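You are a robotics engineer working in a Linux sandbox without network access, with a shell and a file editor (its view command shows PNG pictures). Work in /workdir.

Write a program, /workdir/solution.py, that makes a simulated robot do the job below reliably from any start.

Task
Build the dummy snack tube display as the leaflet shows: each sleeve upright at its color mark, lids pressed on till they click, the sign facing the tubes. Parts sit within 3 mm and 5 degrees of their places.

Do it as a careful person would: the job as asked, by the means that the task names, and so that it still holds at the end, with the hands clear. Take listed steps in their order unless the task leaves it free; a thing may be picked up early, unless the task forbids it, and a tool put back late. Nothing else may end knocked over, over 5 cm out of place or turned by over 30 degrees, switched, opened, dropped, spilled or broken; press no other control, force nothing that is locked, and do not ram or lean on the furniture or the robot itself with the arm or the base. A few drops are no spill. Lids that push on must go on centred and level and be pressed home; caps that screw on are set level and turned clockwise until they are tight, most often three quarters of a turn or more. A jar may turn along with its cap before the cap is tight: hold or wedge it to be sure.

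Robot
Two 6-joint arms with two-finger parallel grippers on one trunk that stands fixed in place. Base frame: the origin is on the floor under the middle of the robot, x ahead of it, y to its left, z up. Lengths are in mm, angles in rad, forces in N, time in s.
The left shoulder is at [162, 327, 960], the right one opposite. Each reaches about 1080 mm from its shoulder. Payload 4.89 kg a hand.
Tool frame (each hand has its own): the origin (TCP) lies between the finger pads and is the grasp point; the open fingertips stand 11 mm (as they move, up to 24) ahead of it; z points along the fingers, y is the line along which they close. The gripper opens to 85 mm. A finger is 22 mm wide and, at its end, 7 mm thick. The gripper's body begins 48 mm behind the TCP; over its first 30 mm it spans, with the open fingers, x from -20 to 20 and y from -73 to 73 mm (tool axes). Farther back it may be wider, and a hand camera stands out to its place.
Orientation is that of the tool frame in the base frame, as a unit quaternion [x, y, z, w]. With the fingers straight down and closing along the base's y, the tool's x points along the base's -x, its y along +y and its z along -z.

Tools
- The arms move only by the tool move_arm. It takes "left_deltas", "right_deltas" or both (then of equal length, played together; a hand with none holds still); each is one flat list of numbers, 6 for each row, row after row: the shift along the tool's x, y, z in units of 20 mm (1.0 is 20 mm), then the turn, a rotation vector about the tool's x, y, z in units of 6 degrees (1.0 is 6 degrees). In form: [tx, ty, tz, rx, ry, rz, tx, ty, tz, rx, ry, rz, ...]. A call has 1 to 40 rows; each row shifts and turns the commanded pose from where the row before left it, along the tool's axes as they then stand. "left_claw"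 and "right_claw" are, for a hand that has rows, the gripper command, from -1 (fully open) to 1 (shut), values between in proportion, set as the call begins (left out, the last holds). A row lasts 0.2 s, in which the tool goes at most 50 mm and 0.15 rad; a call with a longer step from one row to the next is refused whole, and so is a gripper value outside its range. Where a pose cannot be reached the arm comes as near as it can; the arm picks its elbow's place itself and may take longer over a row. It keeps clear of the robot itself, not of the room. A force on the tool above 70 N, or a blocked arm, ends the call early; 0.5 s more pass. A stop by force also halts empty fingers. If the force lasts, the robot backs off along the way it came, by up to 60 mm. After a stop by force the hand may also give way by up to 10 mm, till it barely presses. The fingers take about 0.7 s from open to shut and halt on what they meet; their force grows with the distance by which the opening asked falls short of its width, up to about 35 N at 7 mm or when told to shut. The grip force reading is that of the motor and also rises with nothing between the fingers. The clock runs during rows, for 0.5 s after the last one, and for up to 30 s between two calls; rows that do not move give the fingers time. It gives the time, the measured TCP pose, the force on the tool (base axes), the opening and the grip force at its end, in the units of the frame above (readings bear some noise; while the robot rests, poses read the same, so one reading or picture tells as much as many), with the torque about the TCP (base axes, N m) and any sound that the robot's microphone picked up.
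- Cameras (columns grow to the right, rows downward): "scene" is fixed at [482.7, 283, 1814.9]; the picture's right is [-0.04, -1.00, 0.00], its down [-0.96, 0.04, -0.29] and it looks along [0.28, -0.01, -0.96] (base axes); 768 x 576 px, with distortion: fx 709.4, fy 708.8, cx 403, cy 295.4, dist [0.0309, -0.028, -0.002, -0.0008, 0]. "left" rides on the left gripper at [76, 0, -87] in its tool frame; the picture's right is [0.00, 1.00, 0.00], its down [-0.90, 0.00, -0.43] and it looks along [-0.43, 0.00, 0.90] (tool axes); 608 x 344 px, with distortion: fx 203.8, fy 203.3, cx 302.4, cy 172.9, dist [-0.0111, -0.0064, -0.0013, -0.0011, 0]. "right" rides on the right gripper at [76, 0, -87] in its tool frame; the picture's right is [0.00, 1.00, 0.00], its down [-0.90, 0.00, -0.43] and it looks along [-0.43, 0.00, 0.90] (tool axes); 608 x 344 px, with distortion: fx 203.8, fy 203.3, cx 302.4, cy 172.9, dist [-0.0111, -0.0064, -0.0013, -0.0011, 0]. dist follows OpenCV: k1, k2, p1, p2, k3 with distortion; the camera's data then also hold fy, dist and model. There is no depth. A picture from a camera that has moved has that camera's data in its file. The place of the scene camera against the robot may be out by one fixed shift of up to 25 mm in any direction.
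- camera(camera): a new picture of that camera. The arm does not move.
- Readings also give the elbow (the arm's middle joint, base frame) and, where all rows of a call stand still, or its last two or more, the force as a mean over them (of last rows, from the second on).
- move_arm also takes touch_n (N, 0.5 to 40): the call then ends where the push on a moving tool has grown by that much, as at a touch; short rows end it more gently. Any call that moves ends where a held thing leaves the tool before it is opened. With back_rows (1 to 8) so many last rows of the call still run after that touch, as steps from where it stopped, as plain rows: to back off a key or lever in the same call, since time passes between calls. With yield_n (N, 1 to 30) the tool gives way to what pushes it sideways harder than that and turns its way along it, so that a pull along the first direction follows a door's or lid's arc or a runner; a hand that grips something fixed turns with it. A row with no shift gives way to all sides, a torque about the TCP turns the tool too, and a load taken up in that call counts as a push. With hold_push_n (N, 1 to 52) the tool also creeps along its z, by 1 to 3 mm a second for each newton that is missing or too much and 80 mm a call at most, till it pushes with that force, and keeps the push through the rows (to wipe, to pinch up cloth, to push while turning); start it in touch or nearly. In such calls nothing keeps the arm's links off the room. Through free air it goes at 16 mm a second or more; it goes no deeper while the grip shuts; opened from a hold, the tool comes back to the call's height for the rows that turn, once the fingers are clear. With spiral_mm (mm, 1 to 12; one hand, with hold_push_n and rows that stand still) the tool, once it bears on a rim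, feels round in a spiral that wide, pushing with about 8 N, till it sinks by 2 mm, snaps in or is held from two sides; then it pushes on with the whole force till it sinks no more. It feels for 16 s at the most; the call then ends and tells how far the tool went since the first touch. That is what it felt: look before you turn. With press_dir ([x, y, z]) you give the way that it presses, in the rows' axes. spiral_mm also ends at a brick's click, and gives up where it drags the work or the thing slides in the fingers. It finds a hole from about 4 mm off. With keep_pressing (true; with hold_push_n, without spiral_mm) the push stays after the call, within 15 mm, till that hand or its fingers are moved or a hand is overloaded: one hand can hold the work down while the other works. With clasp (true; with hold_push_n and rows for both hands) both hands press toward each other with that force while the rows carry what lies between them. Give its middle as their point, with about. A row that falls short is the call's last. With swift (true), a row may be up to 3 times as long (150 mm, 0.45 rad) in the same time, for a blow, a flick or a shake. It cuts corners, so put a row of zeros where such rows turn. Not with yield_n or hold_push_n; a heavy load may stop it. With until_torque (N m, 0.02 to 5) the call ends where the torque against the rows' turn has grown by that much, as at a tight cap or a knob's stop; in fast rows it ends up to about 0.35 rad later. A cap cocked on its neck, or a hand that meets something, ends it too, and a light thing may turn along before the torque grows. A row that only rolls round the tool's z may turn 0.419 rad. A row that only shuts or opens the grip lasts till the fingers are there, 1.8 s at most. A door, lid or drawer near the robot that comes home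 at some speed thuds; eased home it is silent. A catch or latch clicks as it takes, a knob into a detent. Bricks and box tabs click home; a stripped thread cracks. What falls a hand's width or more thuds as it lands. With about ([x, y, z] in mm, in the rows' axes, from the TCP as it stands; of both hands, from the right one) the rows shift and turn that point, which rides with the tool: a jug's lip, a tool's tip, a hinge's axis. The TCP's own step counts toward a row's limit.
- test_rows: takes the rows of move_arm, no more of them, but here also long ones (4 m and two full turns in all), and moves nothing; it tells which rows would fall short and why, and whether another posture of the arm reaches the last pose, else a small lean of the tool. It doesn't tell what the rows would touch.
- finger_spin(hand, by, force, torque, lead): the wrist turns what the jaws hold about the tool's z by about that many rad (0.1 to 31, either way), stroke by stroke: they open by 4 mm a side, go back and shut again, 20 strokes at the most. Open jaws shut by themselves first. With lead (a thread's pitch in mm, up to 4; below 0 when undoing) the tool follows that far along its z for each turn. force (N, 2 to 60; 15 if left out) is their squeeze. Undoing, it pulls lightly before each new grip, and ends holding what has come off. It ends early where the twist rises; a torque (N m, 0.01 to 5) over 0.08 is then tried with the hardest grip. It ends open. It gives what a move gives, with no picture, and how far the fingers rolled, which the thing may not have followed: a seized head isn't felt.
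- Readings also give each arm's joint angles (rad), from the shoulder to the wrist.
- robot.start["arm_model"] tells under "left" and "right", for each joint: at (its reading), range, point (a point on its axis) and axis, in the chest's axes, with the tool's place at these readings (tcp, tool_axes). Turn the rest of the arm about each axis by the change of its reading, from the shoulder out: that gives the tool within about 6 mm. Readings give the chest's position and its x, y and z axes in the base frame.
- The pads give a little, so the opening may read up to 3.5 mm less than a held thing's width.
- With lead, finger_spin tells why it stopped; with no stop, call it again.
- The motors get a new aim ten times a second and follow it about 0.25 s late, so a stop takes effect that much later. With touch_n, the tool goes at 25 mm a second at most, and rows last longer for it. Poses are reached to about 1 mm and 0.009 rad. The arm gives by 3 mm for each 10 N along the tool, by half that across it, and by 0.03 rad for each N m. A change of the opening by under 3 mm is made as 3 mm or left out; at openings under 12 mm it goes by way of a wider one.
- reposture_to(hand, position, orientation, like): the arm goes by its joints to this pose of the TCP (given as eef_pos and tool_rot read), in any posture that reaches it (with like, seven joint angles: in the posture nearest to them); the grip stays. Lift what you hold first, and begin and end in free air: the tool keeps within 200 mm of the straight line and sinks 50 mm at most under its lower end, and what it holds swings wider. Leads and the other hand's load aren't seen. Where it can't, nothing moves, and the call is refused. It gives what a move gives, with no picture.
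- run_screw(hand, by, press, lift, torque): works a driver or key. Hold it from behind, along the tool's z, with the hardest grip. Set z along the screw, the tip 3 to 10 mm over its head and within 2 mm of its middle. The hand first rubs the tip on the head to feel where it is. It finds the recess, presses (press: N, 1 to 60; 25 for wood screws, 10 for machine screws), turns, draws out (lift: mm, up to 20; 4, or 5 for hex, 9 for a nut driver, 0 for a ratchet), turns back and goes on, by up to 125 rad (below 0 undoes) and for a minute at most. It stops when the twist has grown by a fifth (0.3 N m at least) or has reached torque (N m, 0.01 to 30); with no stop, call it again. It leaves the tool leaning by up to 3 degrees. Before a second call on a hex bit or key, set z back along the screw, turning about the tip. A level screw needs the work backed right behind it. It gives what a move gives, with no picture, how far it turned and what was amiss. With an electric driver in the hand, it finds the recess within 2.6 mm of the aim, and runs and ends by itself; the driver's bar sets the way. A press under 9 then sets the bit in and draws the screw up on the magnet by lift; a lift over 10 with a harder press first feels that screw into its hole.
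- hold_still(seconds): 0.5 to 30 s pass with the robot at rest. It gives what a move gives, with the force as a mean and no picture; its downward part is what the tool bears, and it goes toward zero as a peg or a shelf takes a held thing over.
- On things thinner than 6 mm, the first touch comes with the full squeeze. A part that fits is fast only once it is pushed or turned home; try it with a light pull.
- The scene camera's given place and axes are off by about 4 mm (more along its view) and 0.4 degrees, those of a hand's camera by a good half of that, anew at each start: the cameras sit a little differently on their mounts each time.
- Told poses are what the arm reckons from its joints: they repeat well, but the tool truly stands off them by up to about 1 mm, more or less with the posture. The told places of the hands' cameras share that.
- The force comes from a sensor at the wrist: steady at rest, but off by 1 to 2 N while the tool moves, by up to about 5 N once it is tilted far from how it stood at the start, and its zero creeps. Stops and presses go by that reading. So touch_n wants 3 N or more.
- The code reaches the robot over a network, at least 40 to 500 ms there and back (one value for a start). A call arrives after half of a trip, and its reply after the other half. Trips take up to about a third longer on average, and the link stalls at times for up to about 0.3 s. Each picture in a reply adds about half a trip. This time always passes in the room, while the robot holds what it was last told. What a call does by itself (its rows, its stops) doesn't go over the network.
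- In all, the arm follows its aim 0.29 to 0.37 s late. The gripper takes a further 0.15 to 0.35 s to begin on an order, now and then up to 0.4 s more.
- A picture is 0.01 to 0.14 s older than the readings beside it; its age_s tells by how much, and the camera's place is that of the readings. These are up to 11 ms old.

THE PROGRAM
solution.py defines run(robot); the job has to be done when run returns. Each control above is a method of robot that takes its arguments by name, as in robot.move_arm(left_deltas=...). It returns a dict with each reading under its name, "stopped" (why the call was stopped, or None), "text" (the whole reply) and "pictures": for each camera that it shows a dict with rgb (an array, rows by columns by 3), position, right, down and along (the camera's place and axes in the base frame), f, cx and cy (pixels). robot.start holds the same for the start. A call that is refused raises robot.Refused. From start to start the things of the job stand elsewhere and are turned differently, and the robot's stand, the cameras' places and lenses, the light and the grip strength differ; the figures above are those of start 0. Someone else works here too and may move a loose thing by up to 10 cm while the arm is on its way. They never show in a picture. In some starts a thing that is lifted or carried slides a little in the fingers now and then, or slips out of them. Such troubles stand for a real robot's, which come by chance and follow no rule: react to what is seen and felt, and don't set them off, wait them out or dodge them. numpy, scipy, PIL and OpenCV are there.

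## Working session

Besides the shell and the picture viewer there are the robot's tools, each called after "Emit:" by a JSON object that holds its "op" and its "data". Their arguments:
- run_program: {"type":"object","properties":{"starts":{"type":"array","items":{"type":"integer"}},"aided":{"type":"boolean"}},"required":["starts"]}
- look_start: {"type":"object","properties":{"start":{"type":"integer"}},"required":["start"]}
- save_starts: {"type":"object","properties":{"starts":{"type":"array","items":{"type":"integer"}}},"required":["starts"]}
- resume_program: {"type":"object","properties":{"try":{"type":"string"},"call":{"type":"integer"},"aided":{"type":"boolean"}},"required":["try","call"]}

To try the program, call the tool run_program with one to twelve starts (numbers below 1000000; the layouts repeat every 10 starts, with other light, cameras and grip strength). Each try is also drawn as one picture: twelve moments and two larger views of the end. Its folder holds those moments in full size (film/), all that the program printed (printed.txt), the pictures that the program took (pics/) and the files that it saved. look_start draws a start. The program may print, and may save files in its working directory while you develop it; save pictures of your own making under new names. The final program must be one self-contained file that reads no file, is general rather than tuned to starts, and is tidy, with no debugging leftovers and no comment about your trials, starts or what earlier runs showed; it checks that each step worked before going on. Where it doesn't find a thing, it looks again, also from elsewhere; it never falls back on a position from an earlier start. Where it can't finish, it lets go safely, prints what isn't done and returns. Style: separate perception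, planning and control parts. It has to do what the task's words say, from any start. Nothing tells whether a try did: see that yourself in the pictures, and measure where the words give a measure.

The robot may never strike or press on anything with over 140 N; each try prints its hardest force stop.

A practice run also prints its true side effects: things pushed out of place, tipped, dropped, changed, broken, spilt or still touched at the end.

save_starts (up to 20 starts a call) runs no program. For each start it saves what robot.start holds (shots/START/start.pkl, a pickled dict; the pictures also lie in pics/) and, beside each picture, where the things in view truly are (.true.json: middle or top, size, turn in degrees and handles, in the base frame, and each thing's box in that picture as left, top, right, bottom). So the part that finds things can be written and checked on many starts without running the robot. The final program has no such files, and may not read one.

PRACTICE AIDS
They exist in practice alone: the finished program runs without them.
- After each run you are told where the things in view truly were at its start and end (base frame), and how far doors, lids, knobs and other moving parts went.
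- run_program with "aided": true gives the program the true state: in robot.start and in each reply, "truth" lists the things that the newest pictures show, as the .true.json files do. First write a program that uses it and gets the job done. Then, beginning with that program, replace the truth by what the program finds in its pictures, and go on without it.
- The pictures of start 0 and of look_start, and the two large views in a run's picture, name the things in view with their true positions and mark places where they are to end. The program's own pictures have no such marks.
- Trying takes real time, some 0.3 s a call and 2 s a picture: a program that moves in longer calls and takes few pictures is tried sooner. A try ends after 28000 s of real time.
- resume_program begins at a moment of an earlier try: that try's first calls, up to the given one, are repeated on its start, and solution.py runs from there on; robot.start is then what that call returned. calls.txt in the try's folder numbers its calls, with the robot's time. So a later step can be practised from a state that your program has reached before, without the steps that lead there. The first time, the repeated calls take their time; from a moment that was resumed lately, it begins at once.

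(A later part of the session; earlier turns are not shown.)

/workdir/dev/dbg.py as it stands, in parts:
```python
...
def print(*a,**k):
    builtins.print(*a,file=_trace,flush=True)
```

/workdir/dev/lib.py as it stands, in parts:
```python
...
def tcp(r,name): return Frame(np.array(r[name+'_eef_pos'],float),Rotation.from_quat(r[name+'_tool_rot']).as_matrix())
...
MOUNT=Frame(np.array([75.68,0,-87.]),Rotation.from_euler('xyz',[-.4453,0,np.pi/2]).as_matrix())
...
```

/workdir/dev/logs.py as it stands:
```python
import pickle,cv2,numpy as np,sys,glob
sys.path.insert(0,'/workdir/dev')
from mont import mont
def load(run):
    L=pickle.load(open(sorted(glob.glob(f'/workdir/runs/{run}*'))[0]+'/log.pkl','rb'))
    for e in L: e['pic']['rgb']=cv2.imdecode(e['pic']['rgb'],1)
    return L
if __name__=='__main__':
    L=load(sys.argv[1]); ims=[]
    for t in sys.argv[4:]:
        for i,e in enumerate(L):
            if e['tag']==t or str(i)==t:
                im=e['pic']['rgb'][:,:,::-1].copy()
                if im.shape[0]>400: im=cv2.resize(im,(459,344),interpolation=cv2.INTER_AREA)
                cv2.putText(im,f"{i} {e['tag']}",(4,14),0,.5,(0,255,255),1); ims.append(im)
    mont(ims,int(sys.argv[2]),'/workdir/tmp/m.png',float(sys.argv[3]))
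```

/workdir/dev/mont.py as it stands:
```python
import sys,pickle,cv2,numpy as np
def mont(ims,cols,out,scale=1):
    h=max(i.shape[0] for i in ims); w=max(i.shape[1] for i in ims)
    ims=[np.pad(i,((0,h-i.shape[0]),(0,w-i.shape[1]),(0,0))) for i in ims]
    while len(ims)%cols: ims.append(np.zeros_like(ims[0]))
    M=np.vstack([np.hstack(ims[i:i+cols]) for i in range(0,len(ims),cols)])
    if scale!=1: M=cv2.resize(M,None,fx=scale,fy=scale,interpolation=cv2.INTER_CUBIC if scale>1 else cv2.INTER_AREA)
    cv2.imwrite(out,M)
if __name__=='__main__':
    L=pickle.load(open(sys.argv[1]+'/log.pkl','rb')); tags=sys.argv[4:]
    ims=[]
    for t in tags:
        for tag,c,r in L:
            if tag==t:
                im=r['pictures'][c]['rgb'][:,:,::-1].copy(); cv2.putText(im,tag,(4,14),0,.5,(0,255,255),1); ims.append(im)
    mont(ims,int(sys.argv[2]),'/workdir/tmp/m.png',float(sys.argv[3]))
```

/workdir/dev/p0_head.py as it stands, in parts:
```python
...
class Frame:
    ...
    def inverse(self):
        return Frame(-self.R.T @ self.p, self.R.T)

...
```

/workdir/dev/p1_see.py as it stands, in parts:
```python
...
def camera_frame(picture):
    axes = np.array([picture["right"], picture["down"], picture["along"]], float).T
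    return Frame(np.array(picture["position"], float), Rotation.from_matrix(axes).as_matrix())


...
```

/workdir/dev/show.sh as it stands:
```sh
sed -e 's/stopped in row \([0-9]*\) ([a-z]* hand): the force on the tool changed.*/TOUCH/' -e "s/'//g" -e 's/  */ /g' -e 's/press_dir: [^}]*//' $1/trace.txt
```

```bash
cd /workdir; ls; cat dev/e2.py; cat dev/t_plan.py; cat dev/t_cal.py
```

```text
dev
pics
runs
shots
solution.py
start0
tmp

def grasp_frame(kind, foot, yaw, lean):
    shape = SHAPES[kind]
    axes = tool_frame(np.zeros(3), yaw, lean).R
    tip = fingertip_reach(shape.grip_width)
    if shape.height > 40:
        pad, height = np.array([0, 0, tip - 15.0]), shape.tip_height + 15.0
    else:
        pad = np.array([13.0 * lean, 0, tip])
        height = shape.tip_height + (11 - abs(pad[0])) * abs(math.sin(lean))
    return Frame(foot + height * UP - axes @ pad, axes)

def load_balls(kind, grip):
    b = part_balls(kind).copy(); b[:, :3] = grip.to_world(b[:, :3]); return b

class X:
    def __init__(s, robot):
        s.robot=robot; s.rig=Rig(robot); s.things=[]; s.tz=740.; s.stand=None; s.leaflet=None; s.rest=None
        s.absorb(robot.start['truth'])
    def absorb(s,T):
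        s.T=T
        for t in T:
            c=np.array(t['centre']); n=t['name']; yaw=math.radians(t['yaw'])
            if n=='display stand': s.stand=standing(c[0],c[1],s.tz,yaw)
            elif n not in('sign rest','display sign','tube lid','wooden core','ballast weight') and 'sleeve' not in n: pass
            elif n=='sign rest': s.rest=standing(c[0],c[1],s.tz,yaw-np.pi/2)
            else:
                kind=n.split()[-1]; col=n.split()[0] if kind=='sleeve' else None
                foot=np.r_[c[:2],t['foot_top_z'][0]]
                same=[x for x in s.things if x['kind']==kind and x['col']==col]
                mx=1 if kind in('sleeve','sign') else 3
                near=sorted(same,key=lambda x:np.linalg.norm(x['foot']-foot))
                if near and (np.linalg.norm(near[0]['foot']-foot)<30 or len(same)>=mx):
                    x=near[0]
                    if np.linalg.norm(near[0]['foot']-foot)>=30:
                        cands=[y for y in near if not y['placed'] and not any(u['name']==n and np.linalg.norm(np.array(u['centre'][:2])-y['foot'][:2])<30 for u in T)]
                        held=[y for y in same if y.get('held')]
                        if held: x=held[0]
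                        elif cands: x=cands[0]; print('MOVED',n,x['foot'],'->',foot)
                    x.update(foot=foot,yaw=yaw,tilt=t['tilt'])
                else: s.things.append(dict(kind=kind,col=col,foot=foot,yaw=yaw,tilt=t['tilt'],placed=False))
    def pic(s,cam,tag,**info):
        r=s.robot.camera(camera=cam); DBG.keep(tag,cam,r,s.rig.readings,**info); s.absorb(r['truth']); return r
    def planner(s,h,skip=()):
        o=Obstacles()
        for t in s.things:
            if any(t is k for k in skip): continue
            if t['kind']=='sign': o.add_box(standing(*t['foot'][:2],t['foot'][2]+90,t['yaw']),(100,6,90))
            else: o.add_cylinder(t['foot'],SHAPES[t['kind']].radius,SHAPES[t['kind']].height)
        o.add_box(s.stand.shifted(11*UP),(135,60,11))
        if s.rest: o.add_box(s.rest.shifted(10*UP),(60,28,11))
        if s.stand.p[1]>0: o.add_slope(standing(1020,330,740,-np.pi/2),260)
        else: o.add_slope(standing(1015*.8,-700,740,-np.pi/2-.9),330) if False else None
        return Planner(h.arm,o,s.tz)
    def travel(s,h,goal,skip=(),load=None,rest=2,margin=18):
        balls=hand_balls(h.opening)
        if load is not None: balls=np.vstack([balls,load])
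        P=s.planner(h,skip); w=P.way(h.aim,goal,balls,margin)
        if w is None: raise Trouble('no way')
        st=h.follow(P.frames_along(w,28 if load is not None else 40),rest=rest)
        if st: raise Trouble(st)
    def pocket(s,col): return s.stand.to_world([POCKET_X[col],POCKET_Y,STAND_HEIGHT-POCKET_DEPTH])
    def plan(s,h,t,col):
        sh=SHAPES[t['kind']]; P=s.planner(h,[t]); op=min(85,sh.grip_width+24); best=None
        below=[x for x in s.things if x['placed']==col]
        P2=s.planner(h,[t]+below)
        for lean in np.radians([0,-12,-20,-27,-34,20,30,-42,40]):
            picks=[];puts=[]
            for yaw in np.radians(np.arange(-180,180,10)):
                g=grasp_frame(t['kind'],t['foot'],yaw,lean)
                sp,cl=P.rate([g,g.shifted(25*UP),g.shifted(55*UP)],hand_balls(op))
                if sp>3 and cl>5: picks.append((min(cl,25)+min(sp,15)*.5-3*abs(h.arm.solve(g.p[None],g.R[None])[1][0]),yaw))
                g=grasp_frame(t['kind'],s.pocket(col)+sh.seat*UP,yaw,lean)
                hb=hand_balls(sh.grip_width+12)
                sp,cl=P2.rate([g,g.shifted((sh.entry-sh.seat+30)*UP)],hb[hb[:,2]<0] if t['kind']=='weight' else hb)
                if sp>3 and cl>3: puts.append((min(cl,20)+min(sp,15)*.5-3*abs(h.arm.solve(g.p[None],g.R[None])[1][0]),yaw))
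            if picks and puts: return lean,max(picks)[1],max(puts)[1]
        raise Trouble('no grasp')
    def part(s,h,t,col):
        kind=t['kind']; sh=SHAPES[kind]; print('==',kind,col,t['foot'])
        op=min(85,sh.grip_width+24)
        for k in range(3):
            lean,y1,y2=s.plan(h,t,col); f0=t['foot'].copy()
            g=grasp_frame(kind,t['foot'],y1,lean); print('plan',np.degrees([lean,y1,y2]))
            s.travel(h,g.shifted(55*UP)); s.pic(h.name,'pick_'+kind)
            if np.linalg.norm(t['foot']-f0)<3: break
        h.grip(op)
        h.line(g,touch_n=8,rest=1); s.pic(h.name,'around_'+kind)
        h.grip(sh.grip_width-sh.squeeze); s.pic(h.name,'grip_'+kind); t['held']=True
        grip=h.frame.inverse()@Frame(t['foot'].copy())
        st=h.line(h.aim.shifted(35*UP),step=12,rest=2); s.pic(h.name,'lift_'+kind)
        def inhand():
            print('   inhand',h.frame.to_local(t['foot'])-grip.p,'tilt',t['tilt'])
        inhand()
        if st: raise Trouble(st)
        goal=grasp_frame(kind,s.pocket(col)+(sh.entry+14)*UP,y2,lean)
        s.travel(h,goal,[t],load_balls(kind,grip),margin=12); s.pic(h.name,'over_'+kind,col=col); inhand()
        below=[x for x in s.things if x['placed']==col]
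        tgt=s.pocket(col)
        seat=grasp_frame(kind,tgt+sh.seat*UP,y2,lean)
        h.line(seat.shifted((sh.entry-sh.seat+6)*UP),rest=1)
        e=tgt-(h.frame@grip).p; h.line(h.aim.shifted(np.r_[e[:2],-2]),rest=1)
        h.line(h.aim.shifted((seat.p[2]-3-h.frame.p[2])*UP),step=3,touch_n=5)
        print('   above seat',h.frame.p[2]-seat.p[2])
        d=[float(v) for v in h.frame.R.T@-UP]
        if kind=='lid':
            s.pic(h.name,'touch_'+kind,col=col)
            if h.frame.p[2]-seat.p[2]>3: h.follow([],rest=6,hold_push_n=10,press_dir=d); print('   above seat',h.frame.p[2]-seat.p[2])
        elif h.frame.p[2]-seat.p[2]>3.5:
            h.follow([],rest=5,hold_push_n=9,spiral_mm=3,press_dir=d)
            print('   above seat',h.frame.p-seat.p)
            h.line(Frame(np.r_[h.frame.p[:2],seat.p[2]-3],seat.R),step=5,touch_n=7)
            print('   above seat',h.frame.p-seat.p)
        h.grip(sh.grip_width+12); t['held']=False
        h.line(h.aim.shifted(55*UP),rest=2); h.grip(85); s.pic(h.name,'after_'+kind,col=col)
        t['placed']=col; print('   result',s.stand.to_local(t['foot']),t['tilt'])
        if kind=='lid':
            top=tgt+(sh.seat+15)*UP; h.grip(0)
            s.travel(h,tool_frame(top+(24.3+12)*UP,y2*0),margin=8)
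            h.line(h.aim.shifted(-15*UP),step=3,touch_n=4); print('   tip over top',h.frame.p[2]-24.3-top[2])
            for F in (30,40):
                h.follow([],rest=6,hold_push_n=F); print('   tip over top',h.frame.p[2]-24.3-top[2])
                if 'heard' in s.rig.readings['text']: break
            h.line(h.aim.shifted(50*UP),rest=2); h.grip(85); s.pic(h.name,'pressed',col=col); print('   result',s.stand.to_local(t['foot']),t['tilt'])

def run(robot):
    s=X(robot)
    try:
        main=min(s.rig.hands.values(),key=lambda h:np.linalg.norm(h.arm.mount-s.stand.p)); other=[h for h in s.rig.hands.values() if h is not main][0]
        for h in (other,main):
            b=-0.6*h.arm.mirror[1]
            s.travel(h,tool_frame(h.arm.mount+380*heading(b)+140*UP,0))
        s.pic('scene','parked')
        h=main; c=s.stand.p+22*UP; b=math.atan2(*(c-h.arm.mount)[1::-1])
        for yaw,lean,z in ((0,0,150),(1.57,0,150),(-1.57,0,150),(-1.57,-.4,110),(0,-.4,110),(0,.25,110),(0.8,0,70),(2.6,0,100)):
            f=tool_frame(np.zeros(3),b+yaw,lean); cam=f.to_world([76,0,-87]); d=f.R@np.array([-.2,0,.98]); 
            k=(z+cam[2])/-d[2]; g=Frame(c-k*d-cam,f.R)
            try:
                if s.planner(h).rate([g],hand_balls(85))[1]<15: continue
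                s.travel(h,g); s.pic(h.name,'cal')
            except Trouble as e: print(e)
        for kind in ('weight','core','sleeve','lid'):
            for col in COLORS:
                ts=[t for t in s.things if t['kind']==kind and not t['placed'] and t['col'] in(None,col)]
                for k in range(2):
                    try: s.part(h,ts[0],col); break
                    except Trouble as e:
                        print('TROUBLE',e); s.pic(h.name,'trouble'); h.grip(85); h.line(h.aim.shifted(30*UP),rest=10); s.pic(h.name,'trouble'); s.travel(h,tool_frame(h.arm.mount+380*heading(0)+140*UP,0)); s.pic('scene','trouble'); print('  NOW',ts[0]); ts[0]['held']=False
                        if ts[0]['tilt']>10 or k: ts[0]['placed']='lost'; break
            s.pic('scene','stage')
    except Trouble as e:
        print('TROUBLE',e); s.pic(h.name,'trouble'); s.pic('scene','trouble')
    finally:
        DBG.save()
exec(open('/workdir/dev/lib.py').read())
import time
def true_world(s):
    st=pickle.load(open(f'/workdir/shots/{s}/start.pkl','rb')); w=World(); T={}
    for q in (s,s+10):
        for t in truth_things(json.load(open(f'/workdir/shots/{q}/pics/000_scene.true.json'))['things']): T[(t.kind,*np.round(t.frame.p[:2]/25))]=t if not any(u.kind==t.kind and np.linalg.norm(u.frame.p-t.frame.p)<20 for u in T.values() if u) else T.get((t.kind,*np.round(t.frame.p[:2]/25)))
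    for t in T.values():
        if t is None: continue
        if t.kind=='stand': w.stand=t
        elif t.kind=='sign': w.sign=t; w.rest=Thing('rest',t.frame.shifted(-5*UP))
        elif t.kind in SHAPES: w.loose.append(t)
    try: lf=pickle.load(open(f'/workdir/tmp/leaf{s}.pkl','rb'))
    except Exception:
        v=View(st['pictures']['scene']); f=w._find_one(v,'leaflet',w.ground(12.,within=600.),5,LEAFLET_LEAN).frame; lf=(f.p,f.R); pickle.dump(lf,open(f'/workdir/tmp/leaf{s}.pkl','wb'))
    w.leaflet=Thing('leaflet',Frame(*lf)); w.trodden=[t.frame.p for t in w.things()]
    arms=sorted([Arm(n,st) for n in('left','right')],key=lambda a:np.linalg.norm(a.mount-w.stand.frame.p))
    return w,arms
if __name__=='__main__':
  for s in map(int,sys.argv[1:]):
    w,arms=true_world(s); line=f'{s} {arms[0].name}: '; t0=time.time(); worst=0
    for kind in SHAPES:
        line+=f' | {kind[0]} '
        for part in sorted([p for p in w.loose if p.kind==kind],key=lambda p:np.linalg.norm(p.frame.p-w.stand.frame.p)):
            free=[i for i in range(3) if len(w.stacks[i])==list(SHAPES).index(kind)]
            i=COLORS.index(part.color) if kind=='sleeve' else min(free,key=lambda i:np.linalg.norm(w.pocket(i)-part.frame.p))
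            sh=SHAPES[kind]; t1=time.time(); m=plan_part(arms[0],w,part,w.seat(i,kind),sh.entry-sh.seat,w.stacks[i]); worst=max(worst,time.time()-t1)
            line+=f'{np.degrees(tool_pose(m.pick)[4]):.0f}/{m.cost:.0f}/{len(m.way)} ' if m else f'NONE({np.linalg.norm((part.frame.p-arms[0].mount)[:2]):.0f}) '
            part.frame=Frame(w.seat(i,kind)); w.loose.remove(part); w.stacks[i].append(part)
    m=plan_sign(arms[0],w)
    print(line,'| sign',m and (np.degrees(tool_pose(m.pick)[4]).round(),w.sign.frame.to_local(m.pick.p)[0].round(),round(m.cost),len(m.way)),f'{time.time()-t0:.0f}s worst {worst:.1f}')
exec(open('/workdir/dev/lib.py').read())
def calibrate(L,verbose=False,tags=('cal',),extra=None):
    E=[e for e in L if e['tag'] in tags]
    T=truth_things(L[0]['truth']); stand=[t for t in T if t.kind=='stand'][0]
    V=[mkview(e) for e in E]; S=[Sighting(v,'stand',v.depth_of(truth_things(e['truth']))) for v,e in zip(V,E)]
    def model(x):
        f=Frame(stand.frame.p+x[:3],turn_z(x[3])@stand.frame.R); c=small(x[4:10])
        return [((v.told@c@small(x[10+7*i:16+7*i])).inverse()@f,x[16+7*i]) for i,v in enumerate(V)]
    sp=[5,5,5,.03]+[3,3,3,.006,.006,.006]+[.3,.3,.3,.001,.001,.001,.4]*len(V)
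    f=adjust(S,model,sp,(8,5,3,1.5,1.5))
    return f,S,model,stand
if __name__=='__main__':
  for run in ('008_start1','008_start3','008_start4','008_start7','008_start12','008_start15','008_start18','008_start19'):
    L=load(run); f,S,model,stand=calibrate(L)
    x=f.values; print(run,len(S),round(f.match,2),'stand',x[:3],np.degrees(x[3]).round(2),'cam',x[4:7],x[7:10]*1000,'sd',f.spread[:3],f.spread[4:7],'glow',x[16::7])
    print('    rms',[round(float(np.sqrt(np.average(np.minimum(s.errors(*m)**2,1),weights=s.trust))),2) for s,m in zip(S,model(x))],'nuis',np.abs(x[10:].reshape(-1,7)[:,:3]).max(0))
    if run=='008_start3': mont([draw(s,*m,k=2) for s,m in list(zip(S,model(x)))[:6]],2,'/workdir/tmp/m.png',.8)
```

View /workdir/start0/pics/000_scene.png

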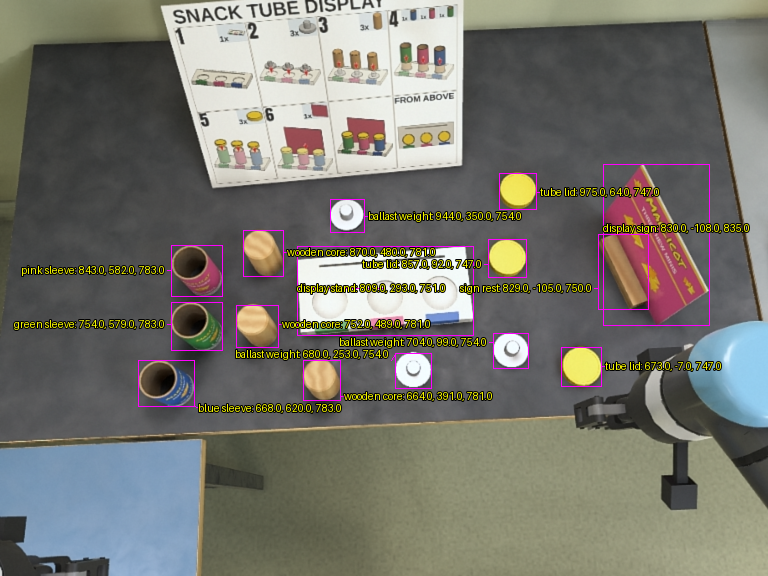

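```bash
cd /workdir; cat > tmp/q.py <<'E'
exec(open('/workdir/dev/lib.py').read())
for s in range(0,20,2):
    st=pickle.load(open(f'/workdir/shots/{s}/start.pkl','rb'))
    out=[]
    for n in('left','right'):
        m=tcp(st,n).inverse()@camera_frame(st['pictures'][n]); d=MOUNT.inverse()@m
        out.append(f"{m.p} {Rotation.from_matrix(m.R@MOUNT.R.T).as_rotvec()*1000} f{st['pictures'][n]['f']:.0f}")
    print(s,*out,st['pictures']['scene']['position'])
print([k for k in st]); print({k:(v if k!='rgb' else 0) for k,v in st['pictures']['left'].items()})
E
python3 tmp/q.py; sh dev/show.sh runs/008_start3 | sed -n '/== lid/,$p' | head -40 | cut -c1-220
```

```text
0 [ 75.2   0.2 -87.4] [0.43 0.79 0.68] f204 [ 75.5   1.1 -88.3] [-0.87 -0.41  1.07] f204 [ 482.7  283.  1814.9]
2 [ 75.2   -0.17 -87.1 ] [-2.82  0.26  0.81] f204 [ 75.02   0.98 -88.05] [-1.5   1.05  1.57] f204 [ 562.8   82.8 1772.7]
4 [ 75.1   0.5 -87.3] [0.78 0.08 1.95] f204 [ 76.3    1.05 -88.1 ] [0.23 0.03 0.05] f204 [ 523.4  201.1 1816.1]
6 [ 75.4    0.25 -87.4 ] [-1.47  0.35 -0.32] f204 [ 75.4   1.2 -88.2] [-1.02  0.26 -0.82] f204 [ 288.5  110.1 2282.5]
8 [ 76.5    0.33 -87.5 ] [0.36 0.79 1.12] f204 [ 76.6   -1.22 -88.3 ] [-0.84  1.24  0.43] f204 [ 435.2 -255.2 1777.7]
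10 [ 75.47   0.3  -87.35] [-0.57 -0.22 -0.51] f204 [ 76.4   1.2 -88.4] [-0.06 -0.28 -1.18] f204 [ 553.6  213.8 1801.9]
12 [ 76.1   -0.35 -87.2 ] [ 1.48  0.21 -0.41] f204 [ 75.7  -0.9 -88. ] [ 1.8  -0.37  1.09] f204 [ 537.5  -94.1 1935.2]
14 [ 75.6    0.32 -87.4 ] [ 1.01  0.48 -0.65] f204 [ 76.8   -0.22 -87.9 ] [ 1.61 -0.41  1.02] f204 [ 548.5 1019.1 1425.3]
16 [ 75.     0.05 -87.6 ] [0.83 1.46 0.61] f204 [ 74.62   1.08 -88.05] [0.86 1.36 1.59] f204 [ 435.2  337.6 1770.2]
18 [ 75.8  -0.7 -87.1] [-0.81 -0.32 -0.61] f204 [ 74.7   -0.38 -88.3 ] [-0.76 -0.82 -1.03] f204 [ 488.2 -143.7 1769.9]
['stopped', 'text', 'time_s', 'left_eef_pos', 'left_tool_rot', 'left_contact_force', 'left_torque', 'left_width', 'left_gripper_force', 'left_joint angles', 'left_elbow', 'right_eef_pos', 'right_tool_rot', 'right_contact_force', 'right_torque', 'right_width', 'right_gripper_force', 'right_joint angles', 'right_elbow', 'chest position', 'chest axes', 'pictures', 'arm_model']
{'position': array([ 562.7,    8.6, 1085. ]), 'right': array([-0.,  1.,  0.]), 'down': array([0.9 , 0.  , 0.43]), 'along': array([ 0.43,  0.  , -0.9 ]), 'f': 203.8, 'cx': 302.4, 'cy': 172.9, 'fy': 203.3, 'dist': array([-0.01, -0.01, -0.  , -0.  ,  0.  ]), 'model': 'radial', 'age_s': 0.033, 'rgb': 0}
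== lid green [700. 14. 740.]
plan [ 0. -20. 30.]
 . 334.8 l n15 {} p[698.9 14. 815.5] e[-1.1 0. -0.84] r[2. 2. 3.] F[-0.5 0.2 1. ] T[-0.05 -0.09 0.02] w85.3 g0.1 
 . 336.5 l n3 {left_claw: -0.95} p[698.8 14.1 815.5] e[-1.2 0.1 -0.84] r[2. 2. 3.] F[-0.4 0.4 0.8] T[-0.07 -0.08 0.01] w85.3 g0.0 
 . 339.7 l n4 {touch_n: 8} p[698.5 13.8 760. ] e[-1.5 -0.2 -1.34] r[3. 4. 3.] F[-0.4 0.7 0.9] T[-0.11 -0.08 0.03] w85.3 g0.0 
 . 342.5 l n3 {left_claw: -0.22} p[698.5 13.8 760.2] e[-1.5 -0.2 -1.14] r[ 2. 2. -5.] F[-0.2 0.1 1.2] T[-0.03 -0.05 0.03] w58.3 g23.0 
 . 344.6 l n5 {} p[698.5 14.1 795.1] e[-1.5 0.1 -1.24] r[ 2. 2. -7.] F[-0.8 0.5 0.2] T[-0.08 -0.14 0. ] w58.3 g22.9 
 inhand [-0.1 -0.28 -0.1 ] tilt 0
 . 350.9 l n26 {} p[837.3 533. 888. ] e[-0.22 -0.23 -0.14] r[ 0. 0. -8.] F[-0.8 0.6 0.4] T[-0.08 -0.15 0.02] w58.3 g22.9 
 inhand [-0.16 -0.67 -0.2 ] tilt 0
 . 352.5 l n2 {} p[837.6 533.1 880.1] e[ 0.08 -0.13 -0.04] r[ 0. 0. -8.] F[-0.6 0.3 0.6] T[-0.04 -0.1 0.02] w58.3 g22.3 
 . 353.7 l n2 {} p[837.4 533.1 878. ] e[ 0.19 0.24 -0.14] r[ 0. 0. -8.] F[-0.8 0.3 0.8] T[-0.05 -0.14 0.03] w58.3 g22.8 
 . 356.5 l n7 {touch_n: 5} p[837.5 532.6 861.7] e[ 0.29 -0.26 2.41] r[ 2. 1. -8.] F[-0.9 0.8 1.4] T[-0.1 -0.13 0.03] w58.3 g23.0 TOUCH 
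 above seat -0.4431944000363046
 . 358.6 l n3 {left_claw: -0.67} p[837.4 532.6 861.7] e[-0.1 0. 0. ] r[-2. -1. -0.] F[-1. 0.8 0.4] T[-0.12 -0.17 0.03] w71.6 g0.1 
 . 360.5 l n5 {} p[837.5 532.8 916.5] e[ 0. 0.2 -0.2] r[-2. -1. -0.] F[-0.4 0.8 0.1] T[-0.13 -0.07 -0.01] w71.6 g0.0 
 . 362.3 l n3 {left_claw: -1.0} p[837.6 532.8 916.5] e[ 0.1 0.2 -0.2] r[-2. -1. 10.] F[-0.1 0.5 -0.2] T[-0.08 -0.03 0. ] w85.3 g0.0 
 result [-86.78 -13.52 102. ] 0
 . 364.8 l n3 {left_claw: 1.0} p[837.6 532.8 916.5] e[ 0.1 0.2 -0.2] r[-2. -1. 10.] F[-0.3 0.7 0.1] T[-0.11 -0.05 0. ] w0.0 g23.0 
 . 367.3 l n8 {} p[837.1 533.5 891.9] e[-0.42 0.27 -0.2 ] r[0. 0. 6.] F[-0.3 0.6 0.4] T[-0.07 -0.06 0.01] w0.0 g22.8 
 . 369.1 l n5 {touch_n: 4} p[836.8 533.2 880.7] e[-0.72 -0.03 3.6 ] r[0. 0. 6.] F[-0.7 -0.2 2.1] T[ 0.02 -0.12 0.02] w0.0 g19.4 TOUCH 
 tip over top 0.6000000000001364
 . 371.2 l n6 {hold_push_n: 30} p[836.9 533.1 878.8] e[ 0.1 -0.1 -1.9] r[ 4. -6. -0.] F[-6.6 -1.6 30.2] T[0. 0.13 0.03] w0.0 g19.0 [heard: snap]
 tip over top -1.2999999999999545
 . 372.8 l n4 {} p[837.3 533.5 912.9] e[ 0.4 0.4 -15.9] r[-4. 6. 0.] F[-0.7 0.8 0.3] T[-0.12 -0.11 0.01] w0.0 g23.3 
 . 375.1 l n3 {left_claw: -1.0} p[837.4 533.5 912.9] e[0.1 0. 0. ] r[0. 0. 0.] F[-0.4 0.5 0.3] T[-0.08 -0.07 0. ] w84.7 g0.1 
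 result [-86.76 -14.52 101. ] 0
== lid pink [823. 87. 740.]
plan [ 0. -10. 40.]
 . 379.6 l n17 {} p[823.3 86.2 816.7] e[ 0.3 -0.8 0.36] r[-0. -2. 0.] F[-0.7 0.6 0.6] T[-0.08 -0.12 0.02] w84.7 g0.1 
 . 381.3 l n3 {left_claw: -0.95} p[823.2 86.2 816.8] e[ 0.2 -0.8 0.46] r[-0. -2. 0.] F[-0.4 0.6 0.3] T[-0.08 -0.09 0.02] w84.7 g0.0 
 . 384.6 l n4 {touch_n: 8} p[823.2 86.3 761.6] e[ 0.2 -0.7 0.26] r[-0. -2. 0.] F[-0.7 0.9 0.6] T[-0.14 -0.1 0.02] w84.7 g0.1 
 . 387.7 l n3 {left_claw: -0.22} p[823.2 86.3 761.7] e[ 0.2 -0.7 0.36] r[-0. -2. 0.] F[-0.6 0.7 0.8] T[-0.12 -0.09 0.02] w58.9 g28.2 
 . 389.9 l n5 {} p[823.2 86.1 796.6] e[ 0.2 -0.9 0.26] r[-0. -2. 0.] F[-0.7 0.7 -0.1] T[-0.1 -0.13 0. ] w58.9 g28.5 
 inhand [ 0.03 0.2 -0.1 ] tilt 0
 . 395.0 l n20 {} p[837.2 445.8 888.3] e[ 0.2 -0.44 0.16] r[ 3. -1. -2.] F[-0.8 0.4 0.6] T[-0.05 -0.16 0. ] w58.9 g28.4 
 inhand [-0.11 0.59 0.6 ] tilt 0
 . 396.5 l n2 {} p[837.6 445.7 880.7] e[ 0.6 -0.54 0.56] r[ 3. -1. -2.] F[-0.5 0.9 0.9] T[-0.13 -0.09 0.01] w58.9 g27.7 
 . 397.8 l n2 {} p[836.7 446.2 878.8] e[ 0.39 -0.91 0.66] r[ 3. -1. -2.] F[-0.4 0.2 0.8] T[-0.03 -0.08 0.03] w58.9 g28.1 
 . 400.1 l n7 {touch_n: 5} p[836.9 446.1 863.6] e[ 0.59 -1.01 5.11] r[ 3. -1. -2.] F[-0.6 0.4 1.7] T[-0.04 -0.05 0.01] w58.9 g28.1 TOUCH 
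```

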